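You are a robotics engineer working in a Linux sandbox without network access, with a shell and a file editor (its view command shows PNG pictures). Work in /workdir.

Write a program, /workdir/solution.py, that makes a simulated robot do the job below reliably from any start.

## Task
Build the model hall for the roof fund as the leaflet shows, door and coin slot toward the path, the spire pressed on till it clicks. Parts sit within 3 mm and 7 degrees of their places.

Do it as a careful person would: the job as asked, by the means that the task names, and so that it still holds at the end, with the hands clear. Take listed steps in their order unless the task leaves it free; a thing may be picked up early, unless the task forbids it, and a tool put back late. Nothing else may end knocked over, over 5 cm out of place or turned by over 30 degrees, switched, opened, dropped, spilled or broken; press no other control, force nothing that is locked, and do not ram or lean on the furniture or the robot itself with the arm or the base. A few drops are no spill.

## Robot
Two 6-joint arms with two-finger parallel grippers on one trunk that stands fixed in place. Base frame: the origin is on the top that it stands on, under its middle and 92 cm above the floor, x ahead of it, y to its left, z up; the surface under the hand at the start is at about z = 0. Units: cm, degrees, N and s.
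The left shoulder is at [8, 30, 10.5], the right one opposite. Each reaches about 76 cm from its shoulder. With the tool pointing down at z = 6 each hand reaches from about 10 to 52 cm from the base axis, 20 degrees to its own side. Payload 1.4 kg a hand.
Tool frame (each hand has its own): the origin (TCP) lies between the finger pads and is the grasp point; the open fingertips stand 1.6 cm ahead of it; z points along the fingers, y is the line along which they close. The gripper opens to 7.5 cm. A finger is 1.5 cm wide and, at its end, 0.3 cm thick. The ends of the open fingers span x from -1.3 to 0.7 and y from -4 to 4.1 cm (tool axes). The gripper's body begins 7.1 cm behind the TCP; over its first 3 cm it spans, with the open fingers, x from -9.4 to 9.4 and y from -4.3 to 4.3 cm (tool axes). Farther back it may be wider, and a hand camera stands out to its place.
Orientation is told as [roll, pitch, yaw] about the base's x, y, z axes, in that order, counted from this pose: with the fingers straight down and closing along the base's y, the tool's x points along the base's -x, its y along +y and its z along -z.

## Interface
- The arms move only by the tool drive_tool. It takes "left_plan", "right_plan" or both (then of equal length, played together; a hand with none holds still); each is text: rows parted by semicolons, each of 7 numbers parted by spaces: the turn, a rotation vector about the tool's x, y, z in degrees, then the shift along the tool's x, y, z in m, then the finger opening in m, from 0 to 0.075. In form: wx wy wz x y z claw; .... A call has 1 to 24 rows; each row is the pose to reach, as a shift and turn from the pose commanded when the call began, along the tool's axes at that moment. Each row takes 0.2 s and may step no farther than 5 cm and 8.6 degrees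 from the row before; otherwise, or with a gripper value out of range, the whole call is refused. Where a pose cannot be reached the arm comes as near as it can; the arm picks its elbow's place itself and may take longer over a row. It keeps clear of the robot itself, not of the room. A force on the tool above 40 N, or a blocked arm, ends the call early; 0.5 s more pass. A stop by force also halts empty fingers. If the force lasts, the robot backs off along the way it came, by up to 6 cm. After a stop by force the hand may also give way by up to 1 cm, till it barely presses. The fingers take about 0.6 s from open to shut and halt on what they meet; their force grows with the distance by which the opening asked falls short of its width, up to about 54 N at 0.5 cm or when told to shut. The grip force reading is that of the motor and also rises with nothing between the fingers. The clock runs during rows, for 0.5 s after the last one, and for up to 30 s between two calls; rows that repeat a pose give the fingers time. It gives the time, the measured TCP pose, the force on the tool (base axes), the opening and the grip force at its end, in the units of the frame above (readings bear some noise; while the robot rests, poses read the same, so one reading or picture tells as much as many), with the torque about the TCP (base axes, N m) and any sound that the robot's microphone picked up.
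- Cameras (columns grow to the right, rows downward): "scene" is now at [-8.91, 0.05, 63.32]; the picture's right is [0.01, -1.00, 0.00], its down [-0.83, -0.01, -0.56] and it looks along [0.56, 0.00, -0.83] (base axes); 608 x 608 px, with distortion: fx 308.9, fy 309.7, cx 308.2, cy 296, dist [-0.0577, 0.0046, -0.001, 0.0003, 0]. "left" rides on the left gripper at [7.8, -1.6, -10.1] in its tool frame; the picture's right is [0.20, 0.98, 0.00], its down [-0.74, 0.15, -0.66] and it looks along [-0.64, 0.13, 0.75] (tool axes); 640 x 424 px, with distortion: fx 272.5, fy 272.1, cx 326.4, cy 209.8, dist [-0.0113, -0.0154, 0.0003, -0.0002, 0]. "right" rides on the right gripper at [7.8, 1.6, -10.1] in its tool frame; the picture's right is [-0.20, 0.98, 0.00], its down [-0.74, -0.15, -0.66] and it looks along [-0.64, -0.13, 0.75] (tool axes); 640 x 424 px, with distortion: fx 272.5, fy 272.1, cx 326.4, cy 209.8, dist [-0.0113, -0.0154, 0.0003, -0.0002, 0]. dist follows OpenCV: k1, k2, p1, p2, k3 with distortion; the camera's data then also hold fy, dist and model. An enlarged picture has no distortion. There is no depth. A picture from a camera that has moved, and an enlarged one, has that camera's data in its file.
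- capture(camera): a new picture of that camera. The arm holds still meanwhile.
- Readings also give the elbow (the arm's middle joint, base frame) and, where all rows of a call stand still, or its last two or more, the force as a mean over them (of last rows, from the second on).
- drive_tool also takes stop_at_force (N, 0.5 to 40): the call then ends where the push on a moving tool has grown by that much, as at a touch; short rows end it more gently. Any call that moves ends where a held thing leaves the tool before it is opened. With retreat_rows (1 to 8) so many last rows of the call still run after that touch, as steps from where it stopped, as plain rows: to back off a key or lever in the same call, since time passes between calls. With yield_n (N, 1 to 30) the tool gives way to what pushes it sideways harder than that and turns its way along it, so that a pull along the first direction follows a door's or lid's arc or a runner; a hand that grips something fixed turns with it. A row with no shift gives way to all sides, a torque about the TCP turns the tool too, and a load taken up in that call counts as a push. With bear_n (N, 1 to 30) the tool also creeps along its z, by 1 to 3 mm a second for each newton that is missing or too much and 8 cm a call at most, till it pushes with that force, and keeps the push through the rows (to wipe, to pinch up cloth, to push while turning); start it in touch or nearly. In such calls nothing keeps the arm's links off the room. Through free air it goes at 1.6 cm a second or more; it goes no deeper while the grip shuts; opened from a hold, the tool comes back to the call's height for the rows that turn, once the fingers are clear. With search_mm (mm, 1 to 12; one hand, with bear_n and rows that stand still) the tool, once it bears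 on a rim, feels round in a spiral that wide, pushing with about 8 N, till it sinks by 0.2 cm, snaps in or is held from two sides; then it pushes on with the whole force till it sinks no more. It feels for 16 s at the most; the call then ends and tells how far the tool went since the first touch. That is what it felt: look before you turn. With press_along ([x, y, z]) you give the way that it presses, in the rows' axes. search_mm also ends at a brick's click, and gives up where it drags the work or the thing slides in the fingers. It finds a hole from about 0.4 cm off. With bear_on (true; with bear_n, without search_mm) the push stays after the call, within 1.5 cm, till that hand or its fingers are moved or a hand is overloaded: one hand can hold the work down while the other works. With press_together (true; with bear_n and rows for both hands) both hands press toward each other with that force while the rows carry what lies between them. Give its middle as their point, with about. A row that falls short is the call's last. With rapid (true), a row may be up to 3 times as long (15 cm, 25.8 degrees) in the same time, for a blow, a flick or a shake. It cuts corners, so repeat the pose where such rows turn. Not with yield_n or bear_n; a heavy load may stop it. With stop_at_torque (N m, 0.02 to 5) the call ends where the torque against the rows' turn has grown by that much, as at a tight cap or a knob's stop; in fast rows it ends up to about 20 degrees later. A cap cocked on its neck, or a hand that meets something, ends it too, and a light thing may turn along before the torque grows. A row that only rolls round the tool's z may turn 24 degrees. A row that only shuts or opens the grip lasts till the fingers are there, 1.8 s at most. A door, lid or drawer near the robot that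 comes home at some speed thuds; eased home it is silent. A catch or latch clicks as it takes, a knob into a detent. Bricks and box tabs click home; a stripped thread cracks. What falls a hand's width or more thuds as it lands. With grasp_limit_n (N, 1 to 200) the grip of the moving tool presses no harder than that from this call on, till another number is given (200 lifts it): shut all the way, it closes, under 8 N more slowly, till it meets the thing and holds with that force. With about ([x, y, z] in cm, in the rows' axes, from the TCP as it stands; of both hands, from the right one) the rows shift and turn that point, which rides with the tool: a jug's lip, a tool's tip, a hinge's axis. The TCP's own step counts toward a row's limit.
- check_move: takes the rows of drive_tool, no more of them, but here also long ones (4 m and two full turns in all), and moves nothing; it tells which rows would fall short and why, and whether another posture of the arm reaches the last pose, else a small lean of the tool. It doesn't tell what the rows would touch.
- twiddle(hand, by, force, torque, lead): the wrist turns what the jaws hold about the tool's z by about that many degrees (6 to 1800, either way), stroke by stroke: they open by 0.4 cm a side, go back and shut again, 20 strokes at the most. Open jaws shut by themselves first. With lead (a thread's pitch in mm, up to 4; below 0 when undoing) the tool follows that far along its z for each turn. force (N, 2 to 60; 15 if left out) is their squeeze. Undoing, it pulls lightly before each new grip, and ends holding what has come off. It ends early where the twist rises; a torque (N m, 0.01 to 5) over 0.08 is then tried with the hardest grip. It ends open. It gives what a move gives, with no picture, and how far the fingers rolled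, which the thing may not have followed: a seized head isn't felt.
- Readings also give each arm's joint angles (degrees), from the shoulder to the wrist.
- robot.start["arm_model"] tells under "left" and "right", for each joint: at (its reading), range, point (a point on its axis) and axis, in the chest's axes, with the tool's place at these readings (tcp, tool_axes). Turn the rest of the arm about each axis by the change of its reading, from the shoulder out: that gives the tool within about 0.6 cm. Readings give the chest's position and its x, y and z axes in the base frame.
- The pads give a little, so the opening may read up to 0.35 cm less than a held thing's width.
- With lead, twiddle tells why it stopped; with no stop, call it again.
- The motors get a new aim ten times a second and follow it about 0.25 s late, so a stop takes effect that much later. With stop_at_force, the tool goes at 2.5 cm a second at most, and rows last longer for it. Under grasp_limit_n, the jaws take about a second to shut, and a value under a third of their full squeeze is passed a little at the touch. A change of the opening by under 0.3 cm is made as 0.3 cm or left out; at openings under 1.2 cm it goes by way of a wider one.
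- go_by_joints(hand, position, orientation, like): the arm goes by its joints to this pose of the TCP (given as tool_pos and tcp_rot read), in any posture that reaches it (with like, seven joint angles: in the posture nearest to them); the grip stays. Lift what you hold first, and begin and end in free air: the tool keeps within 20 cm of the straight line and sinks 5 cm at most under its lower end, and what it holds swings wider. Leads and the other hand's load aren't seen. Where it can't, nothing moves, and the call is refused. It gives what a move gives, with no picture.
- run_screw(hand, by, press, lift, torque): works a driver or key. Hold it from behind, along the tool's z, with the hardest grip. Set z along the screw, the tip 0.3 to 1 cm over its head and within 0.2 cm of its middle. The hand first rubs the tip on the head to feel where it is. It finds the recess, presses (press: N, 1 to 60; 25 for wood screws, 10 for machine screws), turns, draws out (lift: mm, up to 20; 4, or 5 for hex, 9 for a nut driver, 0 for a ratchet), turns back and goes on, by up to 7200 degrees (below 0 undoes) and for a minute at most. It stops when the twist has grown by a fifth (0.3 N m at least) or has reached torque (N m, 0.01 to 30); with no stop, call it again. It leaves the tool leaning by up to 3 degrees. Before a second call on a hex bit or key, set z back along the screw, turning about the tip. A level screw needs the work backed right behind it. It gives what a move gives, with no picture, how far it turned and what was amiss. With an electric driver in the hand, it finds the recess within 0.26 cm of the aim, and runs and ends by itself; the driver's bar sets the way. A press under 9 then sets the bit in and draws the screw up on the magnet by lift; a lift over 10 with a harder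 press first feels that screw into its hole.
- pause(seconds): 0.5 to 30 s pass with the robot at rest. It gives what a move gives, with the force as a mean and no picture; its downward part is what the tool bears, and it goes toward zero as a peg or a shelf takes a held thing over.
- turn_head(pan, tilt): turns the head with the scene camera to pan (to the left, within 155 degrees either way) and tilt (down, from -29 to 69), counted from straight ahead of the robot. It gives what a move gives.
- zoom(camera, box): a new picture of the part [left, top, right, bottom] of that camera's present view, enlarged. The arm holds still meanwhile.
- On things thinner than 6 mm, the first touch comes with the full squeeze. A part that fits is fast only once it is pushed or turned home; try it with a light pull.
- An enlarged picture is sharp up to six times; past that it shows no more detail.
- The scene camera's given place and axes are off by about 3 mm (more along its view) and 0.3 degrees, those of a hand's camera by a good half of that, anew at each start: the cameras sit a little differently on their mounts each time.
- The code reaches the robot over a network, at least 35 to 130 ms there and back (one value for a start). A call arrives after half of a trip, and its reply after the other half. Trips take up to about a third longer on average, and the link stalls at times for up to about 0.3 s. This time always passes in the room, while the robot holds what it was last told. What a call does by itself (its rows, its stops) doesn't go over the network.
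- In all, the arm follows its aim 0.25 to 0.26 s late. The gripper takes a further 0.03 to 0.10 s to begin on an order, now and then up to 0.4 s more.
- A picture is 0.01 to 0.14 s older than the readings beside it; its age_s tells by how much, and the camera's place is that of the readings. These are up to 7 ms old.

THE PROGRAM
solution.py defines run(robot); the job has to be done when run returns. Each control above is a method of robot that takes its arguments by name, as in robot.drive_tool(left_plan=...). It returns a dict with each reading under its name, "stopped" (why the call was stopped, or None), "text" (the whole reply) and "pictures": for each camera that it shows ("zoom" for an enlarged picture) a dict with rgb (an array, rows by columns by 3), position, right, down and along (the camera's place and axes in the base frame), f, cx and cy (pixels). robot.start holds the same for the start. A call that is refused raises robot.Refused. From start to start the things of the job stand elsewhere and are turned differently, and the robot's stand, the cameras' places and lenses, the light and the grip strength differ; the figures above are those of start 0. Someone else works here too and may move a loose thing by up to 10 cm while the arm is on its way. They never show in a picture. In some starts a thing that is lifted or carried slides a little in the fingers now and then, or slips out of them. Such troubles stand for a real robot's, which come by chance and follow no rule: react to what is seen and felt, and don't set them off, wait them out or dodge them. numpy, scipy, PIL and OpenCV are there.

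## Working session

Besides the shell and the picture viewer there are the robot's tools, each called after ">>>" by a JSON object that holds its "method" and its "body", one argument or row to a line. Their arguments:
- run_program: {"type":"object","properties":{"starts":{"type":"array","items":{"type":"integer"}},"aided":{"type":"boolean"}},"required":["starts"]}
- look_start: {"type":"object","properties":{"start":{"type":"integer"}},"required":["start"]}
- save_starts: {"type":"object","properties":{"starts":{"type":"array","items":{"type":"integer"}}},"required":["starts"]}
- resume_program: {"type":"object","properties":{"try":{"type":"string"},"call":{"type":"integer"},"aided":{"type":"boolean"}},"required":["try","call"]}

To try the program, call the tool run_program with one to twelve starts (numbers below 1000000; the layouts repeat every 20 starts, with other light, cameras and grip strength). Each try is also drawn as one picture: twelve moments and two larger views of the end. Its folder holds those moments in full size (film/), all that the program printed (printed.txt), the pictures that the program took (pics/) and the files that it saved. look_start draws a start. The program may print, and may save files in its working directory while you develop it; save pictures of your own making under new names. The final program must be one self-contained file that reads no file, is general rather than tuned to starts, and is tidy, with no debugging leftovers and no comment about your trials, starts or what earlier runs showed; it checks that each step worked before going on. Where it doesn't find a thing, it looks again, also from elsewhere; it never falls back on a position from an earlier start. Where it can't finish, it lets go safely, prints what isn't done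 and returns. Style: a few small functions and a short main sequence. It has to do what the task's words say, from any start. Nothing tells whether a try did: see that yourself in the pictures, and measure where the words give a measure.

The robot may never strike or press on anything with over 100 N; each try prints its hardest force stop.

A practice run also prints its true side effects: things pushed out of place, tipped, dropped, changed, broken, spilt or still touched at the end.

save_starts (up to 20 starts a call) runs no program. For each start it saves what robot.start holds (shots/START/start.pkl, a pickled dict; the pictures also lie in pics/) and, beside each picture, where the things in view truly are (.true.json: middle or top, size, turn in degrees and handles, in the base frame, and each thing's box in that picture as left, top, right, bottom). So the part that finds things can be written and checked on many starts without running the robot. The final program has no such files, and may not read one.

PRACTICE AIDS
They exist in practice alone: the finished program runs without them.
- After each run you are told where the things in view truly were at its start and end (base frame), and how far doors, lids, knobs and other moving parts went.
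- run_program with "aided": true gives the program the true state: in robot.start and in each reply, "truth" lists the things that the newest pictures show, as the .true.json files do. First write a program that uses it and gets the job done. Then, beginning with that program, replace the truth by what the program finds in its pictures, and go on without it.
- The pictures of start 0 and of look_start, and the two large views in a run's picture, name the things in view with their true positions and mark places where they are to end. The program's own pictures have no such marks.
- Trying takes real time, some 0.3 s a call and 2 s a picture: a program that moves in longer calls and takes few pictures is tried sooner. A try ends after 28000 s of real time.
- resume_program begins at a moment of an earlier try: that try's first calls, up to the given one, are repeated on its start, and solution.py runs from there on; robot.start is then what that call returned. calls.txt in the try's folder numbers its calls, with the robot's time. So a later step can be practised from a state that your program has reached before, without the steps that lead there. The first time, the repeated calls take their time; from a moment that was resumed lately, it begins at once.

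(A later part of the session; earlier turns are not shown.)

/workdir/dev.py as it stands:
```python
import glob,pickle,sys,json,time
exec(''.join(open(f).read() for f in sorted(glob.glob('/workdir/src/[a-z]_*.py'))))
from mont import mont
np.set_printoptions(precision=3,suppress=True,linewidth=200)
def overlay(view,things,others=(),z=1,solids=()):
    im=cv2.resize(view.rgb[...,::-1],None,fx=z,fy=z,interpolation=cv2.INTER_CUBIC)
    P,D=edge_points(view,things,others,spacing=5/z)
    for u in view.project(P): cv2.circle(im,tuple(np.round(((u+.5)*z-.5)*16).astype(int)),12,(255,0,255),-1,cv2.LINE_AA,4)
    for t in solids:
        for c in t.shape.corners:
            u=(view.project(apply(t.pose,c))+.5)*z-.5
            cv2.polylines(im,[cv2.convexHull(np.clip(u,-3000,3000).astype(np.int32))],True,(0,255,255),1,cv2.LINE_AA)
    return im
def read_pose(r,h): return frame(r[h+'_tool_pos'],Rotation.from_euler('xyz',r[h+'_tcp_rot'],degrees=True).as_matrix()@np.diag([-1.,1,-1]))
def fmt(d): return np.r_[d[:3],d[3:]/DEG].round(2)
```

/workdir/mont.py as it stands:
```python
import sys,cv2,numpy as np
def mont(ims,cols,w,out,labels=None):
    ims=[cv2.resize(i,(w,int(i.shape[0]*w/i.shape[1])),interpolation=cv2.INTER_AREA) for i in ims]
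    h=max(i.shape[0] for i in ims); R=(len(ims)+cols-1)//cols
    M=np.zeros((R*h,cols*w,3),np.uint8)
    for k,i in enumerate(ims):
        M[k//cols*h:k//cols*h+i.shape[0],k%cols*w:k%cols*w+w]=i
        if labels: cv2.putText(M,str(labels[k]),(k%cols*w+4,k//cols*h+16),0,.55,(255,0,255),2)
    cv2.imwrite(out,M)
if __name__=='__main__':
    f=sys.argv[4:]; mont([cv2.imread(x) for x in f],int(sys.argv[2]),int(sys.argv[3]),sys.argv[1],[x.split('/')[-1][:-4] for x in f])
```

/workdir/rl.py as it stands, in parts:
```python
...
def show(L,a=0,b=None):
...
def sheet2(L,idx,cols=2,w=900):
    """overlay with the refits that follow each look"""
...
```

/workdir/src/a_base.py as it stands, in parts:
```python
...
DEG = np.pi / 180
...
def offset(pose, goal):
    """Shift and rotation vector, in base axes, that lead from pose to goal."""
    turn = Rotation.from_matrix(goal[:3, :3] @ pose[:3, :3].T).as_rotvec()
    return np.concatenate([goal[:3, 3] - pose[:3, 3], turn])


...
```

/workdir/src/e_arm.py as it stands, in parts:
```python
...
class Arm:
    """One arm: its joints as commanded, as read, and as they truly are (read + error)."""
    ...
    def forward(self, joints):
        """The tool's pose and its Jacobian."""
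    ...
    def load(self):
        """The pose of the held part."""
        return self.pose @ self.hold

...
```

```bash
cd /workdir; cat > an9.py <<'E'
from dev import *
class R: pass
def arms_of(start):
    r=R(); r.start=pickle.load(open(f'shots/{start}/start.pkl','rb')); return {s:Arm(r,s) for s in('left','right')}
D=pickle.load(open('errs14.pkl','rb'))
def feats(a,q,mode):
    P,J=a.forward(q); Rm=P[:3,:3]; cols=[]
    if 't' in mode: cols.append(np.kron(np.eye(2),Rm))
    if 'j' in mode: cols.append(J)
    if 'b' in mode:
        B=np.eye(6); B[:3,3:]=np.cross(np.eye(3),P[:3,3]-(30,5,2)).T; cols.append(B)
    if 'g' in mode: cols.append(J[:,1:4]*J[2,1:4]/40)
    if 's' in mode: cols+= [J*np.sin(q),J*np.cos(q)]
    return np.hstack(cols)
W=np.array([1,1,1,20,20,20.])
for (st,side),S in D.items():
    if len(S)<3: continue
    a=arms_of(st)[side]
    Y=np.array([offset(a.forward(q)[0],a.forward(q+e)[0]) for q,e,*_ in S])
    T=np.array([np.kron(np.eye(2),a.forward(q)[0][:3,:3]).T@y for (q,*_),y in zip(S,Y)])
    print(st,side,'base mean',fmt(Y.mean(0)),'sd',fmt(Y.std(0)));print('      tool mean',fmt(T.mean(0)),'sd',fmt(T.std(0)))
    if len(S)<20: continue
    for mode in('t','j','tb','tj','tjb','tjbg','tjbgs'):
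        F=np.array([feats(a,q,mode) for q,*_ in S]); X=(F*W[:,None]).reshape(-1,F.shape[2])
        n=F.shape[2]; c=np.linalg.lstsq(np.r_[X,np.eye(n)*.3],np.r_[(Y*W).ravel(),np.zeros(n)],rcond=None)[0]
        print('   ',mode,'res',fmt((Y-F@c).std(0)),'t',fmt(c[:6]) if mode[0]=='t' else '', (c[6:12]/DEG).round(2) if 'tj' in mode else '')
E
python3 an9.py
```

```text
2 left base mean [-0.44  0.12 -0.51  1.11  1.37 -0.29] sd [0.21 0.29 0.16 1.   0.51 0.32]
      tool mean [ 0.41 -0.1   0.33  0.04  1.34  0.38] sd [0.33 0.44 0.18 1.33 0.69 0.6 ]
    t res [0.26 0.39 0.15 1.1  0.71 0.32] t [ 0.41 -0.1   0.33  0.04  1.34  0.38] 
    j res [0.19 0.17 0.15 0.49 0.39 0.31] t  
    tb res [0.26 0.26 0.17 0.91 0.5  0.32] t [-0.33  0.06 -0.85 -0.28  0.48  0.21] 
    tj res [0.19 0.12 0.15 0.37 0.35 0.3 ] t [-0.09  0.01  0.09 -0.61  0.09 -1.18] [ 0.13  0.43  0.17  1.36 -0.53 -1.47]
    tjb res [0.13 0.08 0.07 0.19 0.31 0.31] t [-0.34  0.01 -0.7  -0.37  0.08 -0.55] [-0.61  0.76  0.42  1.73 -1.09 -0.98]
    tjbg res [0.12 0.07 0.06 0.18 0.33 0.31] t [-0.29  0.01 -0.57 -0.37  0.04 -0.57] [-0.6   0.29  1.73  1.38 -1.07 -1.  ]
    tjbgs res [0.1  0.07 0.07 0.18 0.29 0.3 ] t [-0.28  0.01 -0.14 -0.33 -0.22 -0.53] [-0.01  3.9  -1.78  3.46 -0.81 -0.92]
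2 right base mean [-0.89 -0.07 -0.28  0.37 -1.28 -2.31] sd [0.28 0.28 0.17 0.86 0.52 0.35]
      tool mean [ 0.46  0.71  0.1   0.81 -0.54  2.27] sd [0.27 0.46 0.22 0.99 1.03 0.28]
    t res [0.18 0.37 0.18 0.96 0.3  0.32] t [ 0.46  0.71  0.1   0.81 -0.54  2.27] 
    j res [0.14 0.28 0.39 0.32 0.3  0.25] t  
    tb res [0.09 0.18 0.21 0.35 0.21 0.25] t [-0.04  0.44 -0.32  0.07 -0.09  3.13] 
    tj res [0.15 0.21 0.29 0.37 0.34 0.26] t [ 0.6   0.02  0.54  0.22 -0.36 -1.08] [ 1.37 -0.88  0.28  0.16  1.55  4.61]
    tjb res [0.06 0.08 0.04 0.21 0.16 0.25] t [ 0.06  0.03  0.01 -0.15  0.14 -2.45] [ 0.89  0.96 -0.73 -0.94  0.89  5.21]
    tjbg res [0.06 0.07 0.04 0.2  0.15 0.25] t [ 0.07  0.03  0.01 -0.08  0.15 -2.53] [ 0.94  0.32 -0.85 -1.01  0.98  5.32]
    tjbgs res [0.05 0.06 0.04 0.16 0.14 0.2 ] t [ 0.    0.03  0.12 -0.1  -0.2  -2.71] [ 0.98 -2.02  0.34 -3.14  1.24  5.48]
9 left base mean [ 0.07  0.25  0.44  1.75 -0.18 -2.56] sd [0.18 0.25 0.18 0.99 0.93 0.3 ]
      tool mean [-0.17  0.19 -0.41 -0.17  1.02  2.92] sd [0.23 0.27 0.16 0.99 0.83 0.54]
    t res [0.23 0.2  0.17 0.8  0.82 0.3 ] t [-0.17  0.19 -0.41 -0.17  1.02  2.92] 
    j res [0.19 0.21 0.13 0.49 0.46 0.33] t  
    tb res [0.15 0.22 0.1  0.75 0.63 0.29] t [-0.22  0.1  -0.11  0.08  0.42  2.96] 
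    tj res [0.12 0.15 0.13 0.46 0.46 0.33] t [-0.32  0.   -0.24 -0.05  0.16  1.24] [-0.04  0.61 -1.02  1.77  0.54 -1.78]
    tjb res [0.11 0.1  0.05 0.18 0.45 0.29] t [-0.26  0.   -0.14  0.05  0.2   1.29] [-0.66  1.09 -0.03  1.18 -0.04 -1.49]
    tjbg res [0.11 0.1  0.05 0.17 0.44 0.29] t [-0.27  0.   -0.16  0.04  0.21  1.29] [-0.65  0.74  0.33  1.15 -0.02 -1.48]
    tjbgs res [0.11 0.1  0.05 0.17 0.42 0.29] t [-0.29  0.   -0.09  0.05  0.04  1.2 ] [-0.93 -0.36  1.62  2.85  0.42 -1.46]
9 right base mean [ 0.07 -1.49 -0.3  -1.99  2.94 -4.58] sd [0.35 0.28 0.17 0.73 0.39 0.24]
      tool mean [ 0.33  1.25  0.15 -2.39 -1.44  4.46] sd [0.51 0.72 0.27 1.23 2.26 0.24]
    t res [0.38 0.47 0.2  1.36 1.06 0.38] t [ 0.33  1.25  0.15 -2.39 -1.44  4.46] 
    j res [0.13 0.08 0.1  0.3  0.49 0.09] t  
    tb res [0.1  0.08 0.21 0.38 0.38 0.1 ] t [ 0.18  0.5   0.16 -0.8  -0.15  3.02] 
    tj res [0.1  0.04 0.07 0.33 0.44 0.09] t [ 0.08  0.03 -0.44 -0.06 -0.28 -1.64] [-1.48  0.7   0.02  2.41 -1.75  5.09]
    tjb res [0.05 0.04 0.04 0.24 0.3  0.12] t [ 0.19  0.01 -0.21 -0.22  0.05  0.2 ] [-1.88 -1.5   0.66  1.45 -2.43  3.96]
    tjbg res [0.06 0.05 0.04 0.17 0.31 0.1 ] t [ 0.16  0.01 -0.29 -0.13 -0.03  0.39] [-1.73 -2.47  1.21  1.49 -2.31  3.8 ]
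    tjbgs res [0.04 0.03 0.03 0.13 0.18 0.08] t [ 0.23  0.02  0.25 -0.4  -0.1   0.17] [-19.11  -1.1   -3.73   0.36 -14.58   4.06]
4 left base mean [-1.95 -1.84  0.83 -6.7  -3.43  4.09] sd [0.17 0.06 0.18 0.33 0.24 0.26]
      tool mean [-2.05  1.81 -0.64 -7.1   3.31 -3.47] sd [0.15 0.11 0.16 0.46 0.08 0.16]
```

```bash
cd /workdir; python3 -c "
from rl import *
L=load('014_start2'); show(L,400,472); print(); show(L,1300,1342)
sheet2(L,[409,456,1338,1436],cols=2,w=900)" | cut -c1-170
```

```text
400 miss [-0.11 -0.09 -0.01 -0.14  0.18 -0.01] 1.053
401 drive r 18 q [ 59.9  40.7  51.4  73.6  80.4 -31.1] q-c [ 0.04  0.11  0.18  0.45  0.13 -0.04] w 1.73 F [-0.1 -1.1 -1.5] 
402 miss [ 0.06  0.1  -0.01  0.23 -0.11 -0.09] 1.065
403 drive r 18 q [ 59.9  40.7  51.3  73.6  80.5 -31.1] q-c [ 0.01  0.19  0.1   0.54  0.11 -0.08] w 1.73 F [-1.4 -3.4 -2.4] 
404 miss [ 0.03  0.07 -0.01  0.22 -0.05 -0.07] 1.086
405 drive r 18 q [ 59.8  40.8  51.2  73.5  80.5 -31. ] q-c [-0.12  0.22  0.07  0.44  0.13 -0.01] w 1.73 F [-3.8 -7.6 -5.1] 
406 drive r 21 q [ 59.8  42.5  50.9  73.7  80.4 -31. ] q-c [ 0.06 -2.01 -0.06  0.65  0.01 -0.03] w 1.73 F [-2.6 -3.9  3. ] 
408 look f=272 found 0.98 err [ 1.52 -4.08  7.85 -5.08  1.75  3.79]
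409 look f=687 found 0.98 err [ 1.52 -4.08  7.85 -5.08  1.75  3.79]
410   refit held post 0.91 [ 0.01 -0.21 -0.14  0.05  0.35 -0.27]
411 entered [ 0.05 -0.01 -0.04 -0.09  0.15 -0.11]
412 drive r 8 q [ 59.8  42.1  50.9  73.7  80.3 -31. ] q-c [ 0.    2.09  0.21  0.41  0.03 -0.04] w 1.73 F [3.6 5.9 0. ] 
414 look f=272 found 0.99 err [ 1.51 -3.95  7.97 -5.19  1.82  3.83]
415 look f=663 found 0.99 err [ 1.51 -3.95  7.97 -5.19  1.82  3.83]
416   refit held post 0.90 [ 0.01 -0.21 -0.14  0.03  0.42 -0.26]
417 miss [-0.05 -0.   -0.    0.04 -0.12  0.13] 0.095
418 drive r 16 q [ 59.8  42.7  50.6  74.   80.4 -31. ] q-c [-0.01 -1.85 -0.14  0.69  0.15 -0.02] w 1.73 F [-2.5 -4.5  2.9] 
420 look f=272 found 0.97 err [ 1.53 -4.14  8.   -5.2   1.79  3.82]
421 look f=694 found 0.97 err [ 1.53 -4.14  8.   -5.2   1.79  3.82]
422   refit held post 0.89 [ 0.01 -0.21 -0.14  0.05  0.42 -0.28]
423 entered [ 0.05 -0.02 -0.04 -0.22  0.18 -0.11]
424 drive r 8 q [ 59.8  42.3  50.6  74.   80.3 -31. ] q-c [ 0.03  2.08  0.22  0.37  0.07 -0.03] w 1.73 F [ 3.5  5.2 -0.5] 
426 look f=272 found 0.98 err [ 1.49 -4.    8.07 -5.23  1.81  3.83]
427 look f=662 found 0.98 err [ 1.49 -4.    8.07 -5.23  1.81  3.83]
428   refit held post 0.91 [ 0.01 -0.21 -0.14  0.03  0.45 -0.25]
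429 miss [-0.05  0.01 -0.    0.15 -0.18  0.14] 0.108
430 drive r 16 q [ 59.8  42.7  50.5  74.   80.4 -31. ] q-c [-0.02 -1.99  0.11  0.47  0.15 -0.01] w 1.73 F [-4.2 -6.4  1.9] 
432 look f=272 found 0.98 err [ 1.52 -4.19  8.06 -5.24  1.81  3.82]
433 look f=692 found 0.98 err [ 1.52 -4.19  8.06 -5.24  1.81  3.82]
434   refit held post 0.90 [ 0.01 -0.21 -0.14  0.04  0.44 -0.26]
435 entered [ 0.06 -0.01 -0.03 -0.21  0.17 -0.13]
436 drive r 8 q [ 59.8  42.4  50.5  74.   80.3 -31. ] q-c [0.01 2.14 0.21 0.38 0.06 0.01] w 1.73 F [3.1 6.3 0. ] 
438 look f=272 found 0.98 err [ 1.5  -4.01  8.06 -5.22  1.84  3.78]
439 look f=663 found 0.98 err [ 1.5  -4.01  8.06 -5.22  1.84  3.78]
440   refit held post 0.91 [ 0.01 -0.21 -0.14  0.04  0.45 -0.26]
441 miss [-0.07 -0.02 -0.    0.15 -0.15  0.14] 0.066
442 drive r 18 q [ 59.9  40.7  51.1  73.4  80.3 -31. ] q-c [-0.05  0.23 -0.06  0.32  0.1  -0.01] w 1.73 F [-0.6 -1.9 -0.8] 
443 miss [-0.1  -0.11 -0.01 -0.17  0.08  0.06] 1.087
444 drive r 18 q [ 59.8  40.7  51.   73.4  80.2 -31.1] q-c [-0.07  0.17  0.13  0.15  0.04 -0.06] w 1.73 F [-1.9 -2.4 -1.3] 
445 miss [-0.1  -0.12 -0.01 -0.23 -0.05  0.01] 1.106
446 drive r 18 q [ 59.7  40.8  50.9  73.8  80.  -31.1] q-c [-0.09  0.2   0.09  0.37 -0.01 -0.06] w 1.73 F [-3.2 -4.9 -2.5] 
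447 miss [-0.04  0.01 -0.01 -0.04 -0.33  0.04] 1.106
449 look f=272 found 0.98 err [ 1.61 -4.24  8.2  -5.3   1.84  3.83]
450 look f=628 found 0.98 err [ 1.61 -4.24  8.2  -5.3   1.84  3.83]
451   refit held post 0.91 [ 0.   -0.22 -0.13  0.03  0.48 -0.33]
452 miss [ 0.05 -0.02 -0.01 -0.04 -0.32 -0.09] 1.208
453 drive r 22 q [ 59.8  42.9  50.2  74.3  80.1 -31.1] q-c [ 0.07 -1.74 -0.48  0.86  0.18 -0.02] w 1.73 F [ -6.9 -11.6  -1.4] 
455 look f=272 found 0.97 err [ 1.56 -4.26  8.16 -5.29  1.8   3.81]
456 look f=687 found 0.97 err [ 1.56 -4.26  8.16 -5.29  1.8   3.81]
457   refit held post 0.90 [ 0.01 -0.21 -0.14  0.04  0.42 -0.27]
458 entered [-0.04 -0.01 -0.04 -0.24  0.42  0.03]
459 drive r 8 q [ 59.8  42.1  50.3  74.2  80.1 -31.1] q-c [-0.01  1.68  0.26  0.18 -0.   -0.04] w 1.73 F [4.7 7.9 0.9] 
461 look f=272 found 0.98 err [ 1.54 -4.03  8.09 -5.19  1.79  3.77]
462 look f=647 found 0.98 err [ 1.54 -4.03  8.09 -5.19  1.79  3.77]
463   refit held post 0.92 [ 0.02 -0.21 -0.15  0.03  0.43 -0.26]
464 miss [ 0.02 -0.02 -0.01  0.13 -0.42 -0.02] 0.389
465 drive r 18 q [ 59.8  43.5  50.1  74.3  80.2 -31.1] q-c [ 0.07 -1.44  0.01  0.49  0.17 -0.06] w 1.73 F [-2.2 -2.   1.2] 
467 look f=272 found 0.98 err [ 1.48 -4.15  8.1  -5.24  1.8   3.78]
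468 look f=709 found 0.98 err [ 1.48 -4.15  8.1  -5.24  1.8   3.78]
469   refit held post 0.93 [ 0.01 -0.21 -0.15  0.09  0.22 -0.29]
470 entered [-0.01 -0.05 -0.45 -0.57  0.55  0.02]
471 drive r 9 q [ 59.9  42.5  53.7  71.4  80.3 -31.1] q-c [-0.1   0.52 -1.08  1.39 -0.17 -0.1 ] w 1.73 F [1.4 3.4 1.9] 

1300 drive l 4 q [  8.1   0.6 110.3  27.   94.3   7.3] q-c [-0.09  0.92 -0.34  0.29  0.03  0.02] w 3.07 F [ 4.8 -1.2  1.2] 
1301 drive l 18 q [ 41.6  -1.6  80.1  68.   82.5 -15.2] q-c [-0.36 -0.26  1.01 -0.47  0.9   0.45] w 3.07 F [-2.7  4.3 -6.5] 
1303 look f=272 found 0.93 err [0.81 0.37 0.35 1.14 1.   0.58]
1304   refit held spire 0.83 [-0.03 -0.02  0.02 -0.16 -0.45  0.02]
1305 drive l 9 q [ 41.8   3.8  78.4  67.6  81.3 -15.7] q-c [-0.04  0.22  0.31 -0.09  0.33  0.11] w 3.07 F [-2.   0.9 -4.1] 
1307 look f=272 found 0.94 err [ 0.49  0.38  0.42  1.08  0.41 -0.12]
1308 look f=805 found 0.94 err [ 0.49  0.38  0.42  1.08  0.41 -0.12]
1309   refit tower 0.94 [ 0.   -0.   -0.    0.08 -0.03 -0.01]
1310   refit held spire 0.81 [-0.04 -0.02  0.01 -0.23  0.69  0.03]
1311 miss [-0.12 -0.17  0.   -0.83 -0.39  0.24] 0.886
1312 miss [-0.12 -0.17  0.   -0.83 -0.39  0.24] 0.886
1313 drive l 18 q [ 41.7   3.8  78.4  67.6  80.9 -15.2] q-c [-0.11  0.13  0.19  0.13  0.09 -0.03] w 3.07 F [-0.2  0.9 -0.5] 
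1314 miss [-0.04 -0.09  0.   -0.44 -0.85 -0.12] 0.917
1315 drive l 18 q [ 41.7   3.8  78.4  67.5  80.8 -15.2] q-c [-0.    0.13  0.21  0.09  0.21 -0.02] w 3.07 F [-0.7  1.2 -0.6] 
1316 miss [-0.04 -0.05  0.   -0.34 -0.89 -0.08] 0.936
1317 drive l 18 q [ 41.8   3.8  78.4  67.3  80.7 -15.1] q-c [ 0.13  0.17  0.17 -0.13  0.24  0.06] w 3.07 F [-0.7  0.7 -1.1] 
1319 look f=272 found 0.93 err [ 0.51  0.43  0.33  1.16  0.41 -0.11]
1320 look f=788 found 0.93 err [ 0.51  0.43  0.33  1.16  0.41 -0.11]
1321   refit tower 0.92 [ 0.   -0.   -0.    0.01 -0.06 -0.08]
1322   refit held spire 0.81 [-0.04 -0.02  0.02 -0.24  0.75  0.04]
1323 miss [-0.05  0.12  0.   -0.25 -0.93 -0.06] 0.979
1324 miss [-0.05  0.12  0.   -0.25 -0.93 -0.06] 0.979
1325 drive l 18 q [ 41.8   3.8  78.4  67.6  80.8 -15.3] q-c [-0.02  0.15  0.2   0.01  0.1  -0.01] w 3.07 F [-1.9  1.4 -3.5] 
1326 miss [ 0.01  0.    0.   -0.46 -0.97  0.03] 0.945
1327 miss [ 0.01  0.    0.   -0.46 -0.97  0.03] 0.945
1329 look f=272 found 0.95 err [ 0.56  0.43  0.3   1.16  0.39 -0.11]
1330 look f=794 found 0.95 err [ 0.56  0.43  0.3   1.16  0.39 -0.11]
1331   refit tower 0.93 [ 0.   -0.   -0.   -0.   -0.06  0.08]
1332   refit held spire 0.81 [-0.03 -0.02  0.01 -0.21  0.73  0.03]
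1333 miss [ 0.02  0.04  0.   -0.42 -1.06  0.18] 0.965
1334 drive l 23 q [ 41.9   6.1  78.   67.8  80.7 -15.3] q-c [ 0.07 -1.89 -0.16  0.22  0.06 -0.  ] w 3.07 F [-5.8  5.7 -1.2] 
1336 look f=272 found 0.89 err [ 0.48 -0.1   0.9   0.66  0.43 -0.16]
1337 look f=894 found 0.89 err [ 0.48 -0.1   0.9   0.66  0.43 -0.16]
1338   refit tower 0.81 [-0.   -0.01 -0.    0.09  0.01  0.15]
1339   refit held spire 0.85 [-0.04 -0.02  0.01 -0.24  0.67  0.03]
1340 entered [ 0.04 -0.07 -0.16  0.34  1.04 -0.38]
1341 drive l 10 q [ 41.9   4.6  77.8  67.9  80.8 -15.3] q-c [-0.04  1.31 -0.02  0.14  0.18  0.02] w 3.07 F [ 2.8 -2.3  2.6] 
```

View /workdir/pics/m.png

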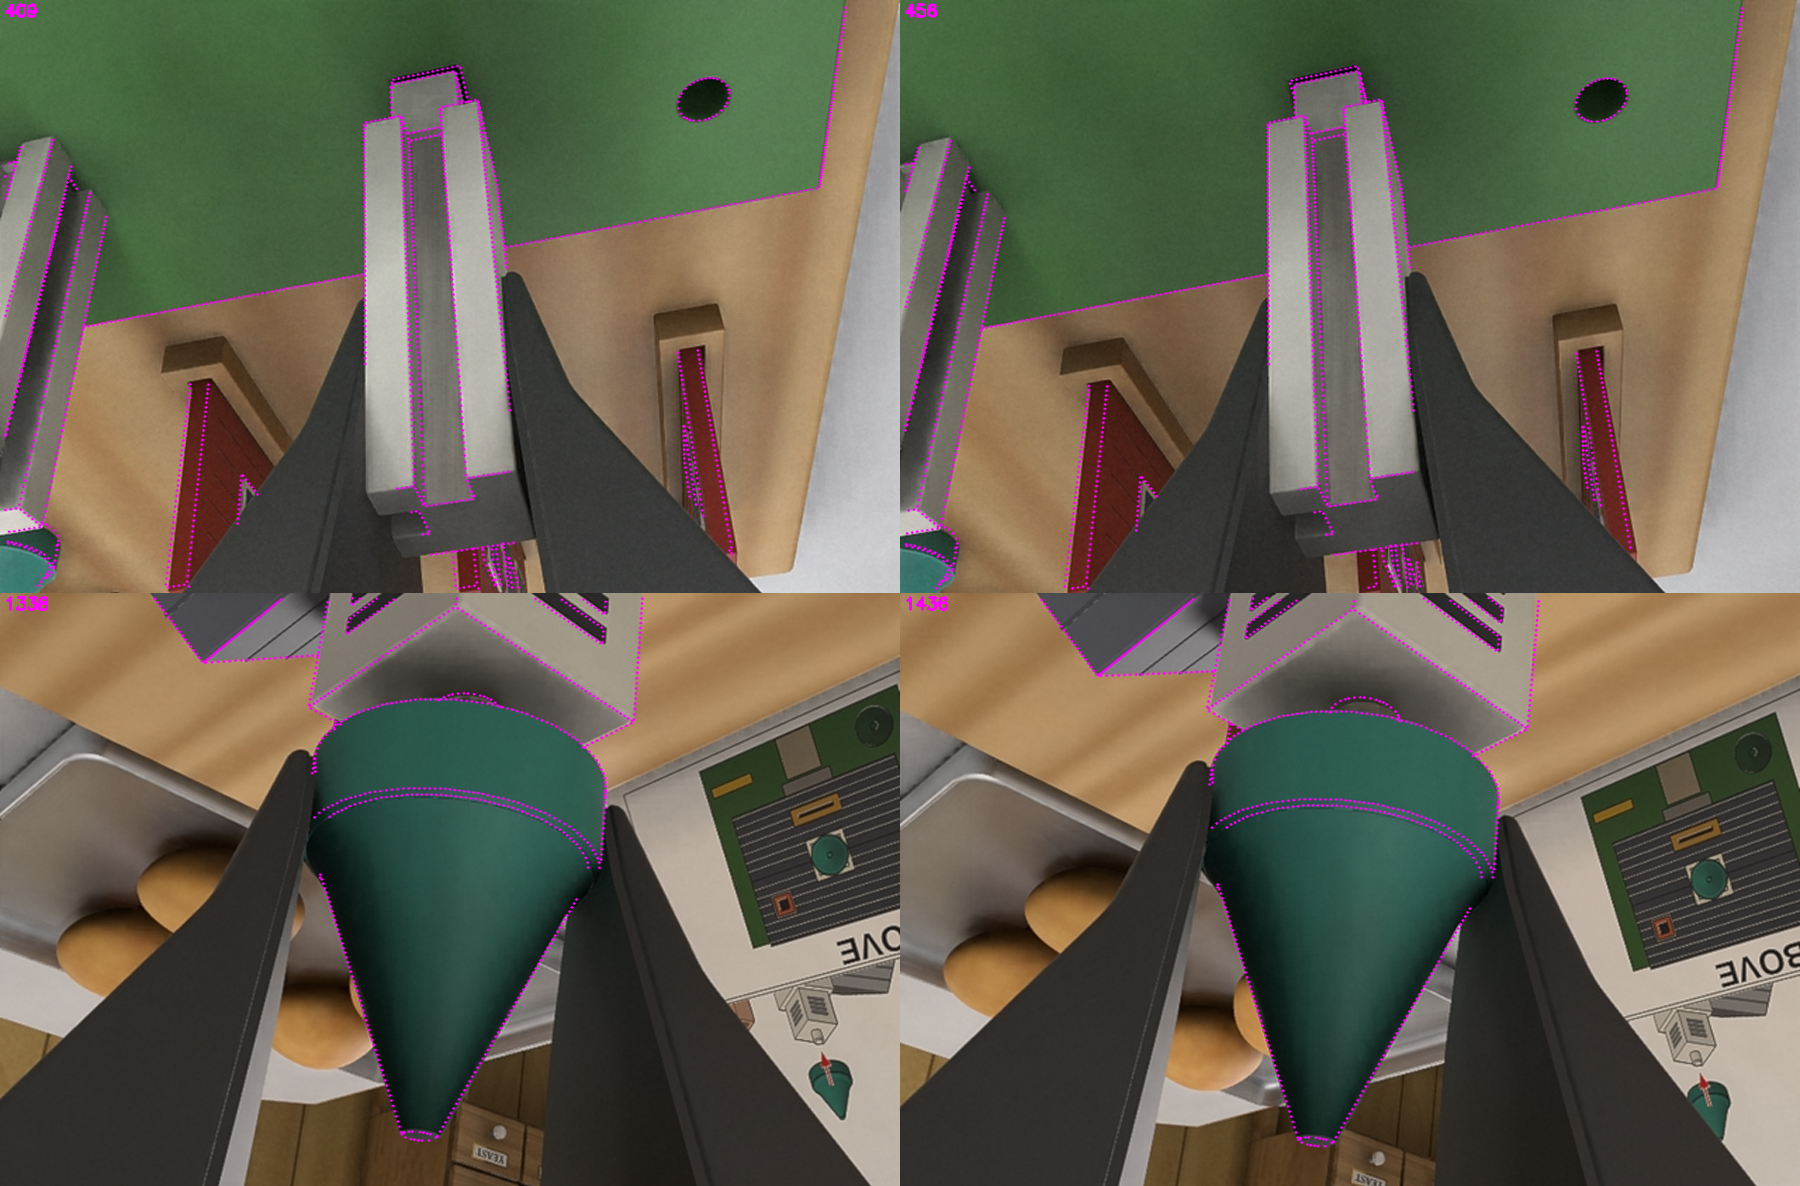

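```bash
cd /workdir; python3 -c "
from rl import *
L=load('014_start9'); show(L,905,990); print(); show(L,1470,1484); show(L,1625,1660)
sheet2(L,[915,985,1479,1656],cols=2,w=900)" | grep -v "^[0-9]* miss\|f=272" | cut -c1-150
```

```text
906 drive l 18 q [ 35.5 -10.7 103.7  66.8  66.6 -47.1] q-c [0.07 0.16 0.2  0.77 0.6  0.08] w 3.38 F [ 1.2  1.  -0.9] 
909 look f=432 found 0.87 err [ 1.46  0.58 -1.69  1.28  2.06 -2.38]
910   refit held roof 0.91 [-0.24  0.13 -0.2   0.68 -0.31 -0.16]
912 drive l 23 q [ 35.6  -8.2 103.2  66.7  66.6 -46.9] q-c [ 0.11 -1.71 -0.35  0.74  0.62  0.28] w 3.38 F [-3.9  3.4  3.6] 
915 look f=429 found 0.87 err [ 1.12  0.59 -1.8   1.41  1.68 -2.31]
916   refit held roof 0.93 [-0.24  0.13 -0.2   0.63  0.19 -0.23]
917 entered [ 0.14 -0.08 -0.21  0.71  0.51  0.57]
918 drive l 11 q [ 35.5 -10.2 103.   66.8  66.5 -47. ] q-c [-0.16  1.33  0.    0.86  0.52  0.01] w 3.38 F [ 3.9 -2.1  0.4] 
921 look f=424 found 0.89 err [ 1.14  0.81 -1.88  1.51  1.72 -2.61]
922   refit held roof 0.92 [-0.25  0.13 -0.2   0.63  0.18 -0.27]
925 drive l 18 q [ 35.5 -10.1 103.   67.2  66.1 -47.2] q-c [0.05 0.23 0.23 0.87 0.77 0.13] w 3.38 F [-1.3  1.3 -3. ] 
927 drive l 18 q [ 35.5 -10.1 103.1  67.1  66.  -47.3] q-c [0.03 0.15 0.23 0.86 0.67 0.02] w 3.38 F [-0.1  1.3 -1. ] 
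929 drive l 18 q [ 35.6 -10.1 103.1  67.   66.  -46.9] q-c [0.08 0.15 0.2  0.85 0.63 0.37] w 3.38 F [-0.4  0.5 -0.2] 
932 look f=423 found 0.90 err [ 1.09  0.95 -1.97  1.5   1.68 -2.62]
933   refit held roof 0.93 [-0.25  0.13 -0.2   0.6   0.15 -0.27]
936 drive l 18 q [ 35.6 -10.1 103.1  67.   66.1 -47. ] q-c [-0.04  0.14  0.23  0.68  0.58  0.39] w 3.38 F [-0.4  0.3 -1.6] 
938 drive l 18 q [ 35.6 -10.1 103.1  67.1  66.  -47.2] q-c [0.03 0.16 0.22 0.75 0.51 0.28] w 3.38 F [-1.4  1.3 -2. ] 
940 drive l 18 q [ 35.6 -10.1 103.1  66.9  66.  -47.3] q-c [-0.01  0.11  0.24  0.59  0.45  0.12] w 3.38 F [ 0.7  0.4 -0.9] 
943 look f=423 found 0.90 err [ 1.03  1.1  -2.07  1.57  1.53 -2.75]
944   refit held roof 0.93 [-0.26  0.13 -0.2   0.59  0.12 -0.25]
947 drive l 18 q [ 35.7 -10.1 103.1  67.2  66.  -47.1] q-c [0.07 0.18 0.2  0.84 0.32 0.22] w 3.38 F [ 1.8  1.2 -0.2] 
949 drive l 18 q [ 35.7 -10.1 103.2  66.8  66.2 -47. ] q-c [0.02 0.16 0.24 0.52 0.37 0.26] w 3.38 F [-0.1  1.  -2.1] 
951 drive l 18 q [ 35.7 -10.1 103.2  67.2  66.2 -47.1] q-c [-0.01  0.16  0.18  0.8   0.29  0.13] w 3.38 F [ 0.9 -0.1 -1.4] 
954 look f=429 found 0.89 err [ 0.9   1.25 -2.18  1.76  1.44 -2.89]
955   refit held roof 0.92 [-0.27  0.13 -0.2   0.56  0.11 -0.25]
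958 drive l 18 q [ 35.5 -10.1 103.3  67.   66.2 -47.1] q-c [-0.13  0.11  0.31  0.69  0.32  0.07] w 3.38 F [ 0.4 -0.5 -1.5] 
960 drive l 18 q [ 35.5 -10.1 103.3  67.1  66.2 -47.2] q-c [-0.02  0.16  0.21  0.87  0.48  0.02] w 3.38 F [ 0.1  0.3 -0.9] 
962 drive l 18 q [ 35.6 -10.1 103.3  66.9  66.2 -47. ] q-c [0.07 0.15 0.22 0.74 0.59 0.15] w 3.38 F [-0.2  0.2 -1.1] 
965 look f=425 found 0.89 err [ 0.81  1.41 -2.32  1.83  1.28 -2.98]
966   refit held roof 0.92 [-0.28  0.13 -0.2   0.56  0.08 -0.24]
968 drive l 24 q [ 35.7  -7.6 102.8  67.1  66.2 -46.9] q-c [ 0.13 -1.84 -0.34  1.01  0.44  0.23] w 3.38 F [-3.   3.5  3. ] 
971 look f=421 found 0.91 err [ 0.55  1.49 -2.47  2.    1.03 -2.91]
972   refit held roof 0.93 [-0.28  0.13 -0.19  0.61  0.08 -0.22]
973 entered [ 0.09 -0.28 -0.35  0.63  1.92  0.15]
974 drive l 7 q [ 35.8 -11.8 106.4  64.2  66.2 -46.9] q-c [-0.12 -1.15 -0.41  0.23 -0.57  0.2 ] w 3.38 F [0.8 1.3 4.7] 
977 lowered [ 0.04 -0.26  0.73 -1.67 -1.22 -0.48]
978 drive l 13 q [ 35.7 -11.  105.9  64.3  66.1 -46.7] q-c [-0.06 -1.5  -0.3   0.93  0.36  0.33] w 3.38 F [-0.9  1.7  4.8] 
979 drive l 8 q [ 35.8 -11.  105.9  64.3  66.3 -46.2] q-c [-0.18 -0.55 -0.72  0.25 -0.75  0.23] w 3.38 F [ 1.4 -0.1  6.5] 
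982 lowered [ 0.09 -0.34  0.64 -1.44 -0.71  0.01]
983 drive l 13 q [ 35.8 -10.3 105.4  64.5  66.2 -46. ] q-c [-0.03 -1.52 -0.29  0.93  0.4   0.29] w 3.38 F [-3.   4.5  2. ] 
984 drive l 8 q [ 35.8 -10.4 105.5  64.4  66.3 -46. ] q-c [-0.2  -0.08 -1.05  0.3  -0.72  0.25] w 3.38 F [3.3 0.  6.6] 
987 lowered [ 0.16 -0.4   0.63 -1.33 -0.45  0.16]
988 trouble held: the roof sticks on its way in
989 drive l 4 q [ 35.8 -10.5 105.5  64.5  66.3 -46. ] q-c [-0.19 -0.1  -1.06  0.31 -0.73  0.26] w 3.38 F [2.3 1.2 6. ] 

1473 look f=1080 found 0.88 err [-1.72  0.54 -0.72  3.59 -2.27  3.09]
1474   refit held sign 0.94 [ 0.19 -0.   -0.23  0.01 -1.3   0.08]
1476 drive r 24 q [  81.8   15.2   95.2   65.2   99.6 -103.2] q-c [ 0.18 -2.15 -0.13  0.4  -0.11 -0.05] w 3.91 F [-1.9 -4.5  4.4] 
1479 look f=1081 found 0.80 err [-1.74  0.14 -0.24  3.07 -2.16  3.1 ]
1480   refit held sign 0.91 [ 0.2  -0.   -0.25 -0.04 -1.4   0.06]
1481 entered [-0.06  0.01 -0.   -0.    1.61 -0.01]
1482 drive r 9 q [  81.9   13.9   95.2   65.    99.7 -103.1] q-c [ 0.09  1.5   0.2  -0.17 -0.01  0.06] w 3.91 F [ 1.1  4.3 -1.5] 
1626 drive r 18 q [  82.2   13.8   94.4   65.8  100.6 -102.7] q-c [ 0.11  0.18  0.14  0.05 -0.2  -0.06] w 3.91 F [-0.3 -1.2 -0.2] 
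1628 drive r 18 q [  82.3   13.8   94.3   66.   100.8 -102.5] q-c [ 0.04  0.15  0.16  0.18 -0.17  0.06] w 3.91 F [ 0.5 -1.  -0.7] 
1632 look f=1081 found 0.88 err [-1.84  0.53 -0.7   3.54 -2.37  3.18]
1633   refit held sign 0.91 [ 0.19  0.   -0.24  0.22 -1.39  0.01]
1635 drive r 24 q [  82.3   17.7   94.    66.   100.7 -102.6] q-c [ 0.02 -0.79 -0.13  0.88 -0.8  -0.63] w 3.91 F [-1.1 -2.3  0.5] 
1636 drive r 1 q [  82.3   17.7   94.    66.1  100.7 -102.6] q-c [ 0.04 -0.76 -0.14  0.19 -0.31 -0.12] w 3.91 F [-0.4 -4.5 -0.9] 
1639 look f=1081 found 0.89 err [-1.65  0.28 -0.35  3.2  -2.16  3.21]
1640   refit held sign 0.95 [ 0.21 -0.01 -0.26  0.09 -1.49 -0.01]
1641 entered [-0.08 -0.01 -0.82 -2.23  1.05 -0.03]
1642 drive r 8 q [  82.7   15.3   98.4   61.5  100.9 -102.4] q-c [ 0.04 -0.08 -0.43  0.7  -0.42 -0.08] w 3.91 F [-0.7  0.9  2.3] 
1645 lowered [-0.1  -0.02  0.17  0.13  0.71  0.13]
1646 drive r 5 q [  82.9   15.4   98.4   61.5  101.3 -102.2] q-c [-0.08 -0.09 -0.44  0.87 -0.37 -0.21] w 3.91 F [-0.7 -0.1  1.6] 
1649 lowered [-0.1  -0.02  0.17  0.05  0.45  0.07]
1650 drive r 2 q [  82.9   15.4   98.4   61.5  101.3 -102.2] q-c [-0.02  0.12  0.21 -0.01 -0.    0.03] w 3.91 F [-0.2 -0.4  0.2] 
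1651 drive r 4 q [  82.8   15.4   98.5   61.5  101.2 -102.2] q-c [-0.05  0.1   0.22  0.   -0.06 -0.03] w 4.99 F [ 0.  -2.4 -1.3] 
1652 drive r 11 q [  82.8   15.    93.8   66.8  101.2 -102.3] q-c [-0.05  0.45  0.11  0.12 -0.01 -0.05] w 4.99 F [ 0.3 -1.  -1.7] 
1655 look f=1080 found 0.81 err [-2.2   0.53 -0.93  3.82 -3.19  2.82]
1656   refit sign 0.71 [-0.   -0.    0.48 -0.22  1.76 -0.01]
1657 placed sign 0.708 [-0.   -0.    0.48 -0.22  1.76 -0.01]
1658 trouble held: the sign does not sit in its place
1659 trouble the sign does not sit in its place
```

View /workdir/pics/m.png

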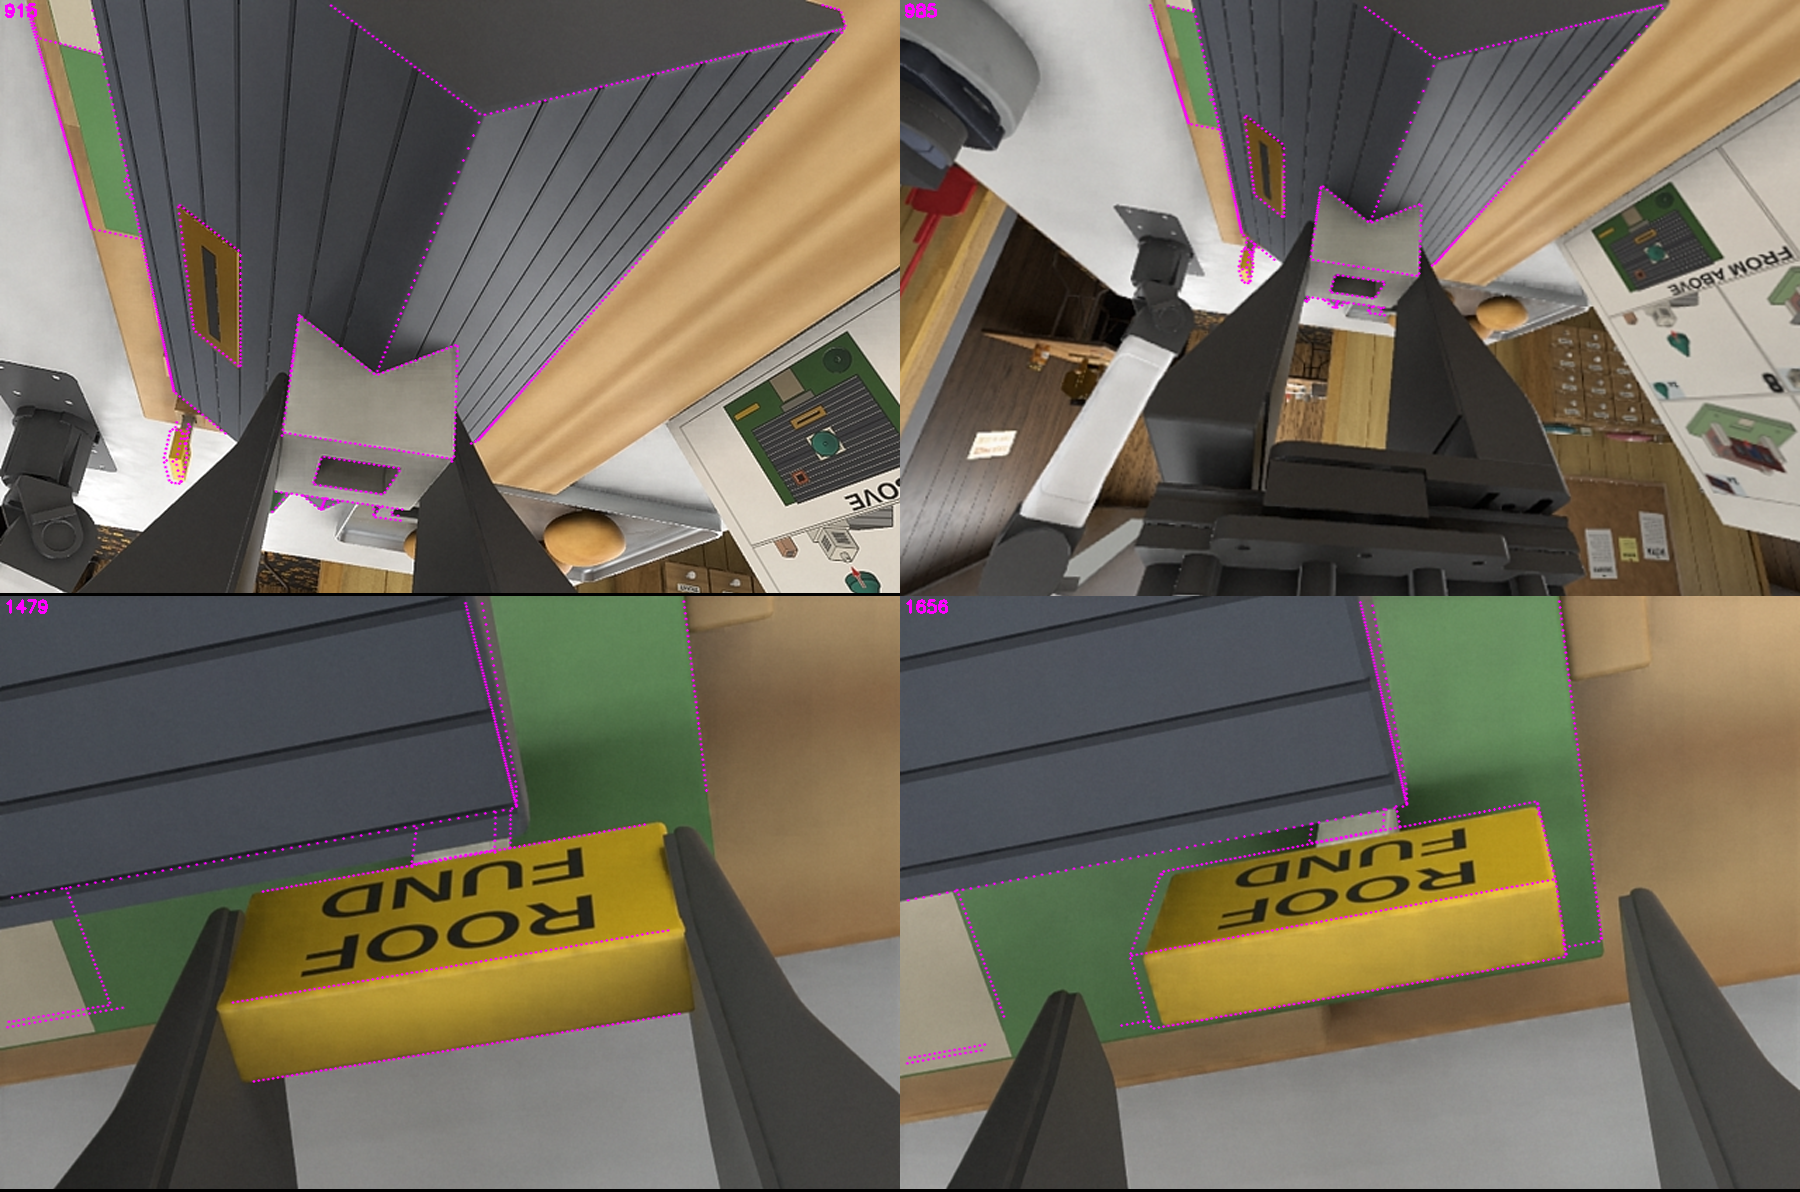

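```bash
cd /workdir; ls runs/014_start1/pics/*.png | tail -34 | xargs -n1 basename | tr '\n' ' '; python3 mont.py pics/m.png 4 450 $(ls runs/014_start1/pics/*right.png | tail -8)
```

```text
689_right.png 690_zoom.png 692_right.png 696_right.png 697_zoom.png 700_right.png 702_right.png 703_zoom.png 705_right.png 710_right.png 714_right.png 724_scene.png 725_zoom.png 726_zoom.png 727_zoom.png 730_right.png 732_right.png 733_zoom.png 735_right.png 741_right.png 747_scene.png 748_zoom.png 749_zoom.png 750_zoom.png 753_right.png 759_scene.png 760_zoom.png 761_zoom.png 762_zoom.png 765_right.png 771_scene.png 772_zoom.png 773_zoom.png 774_zoom.png 
```

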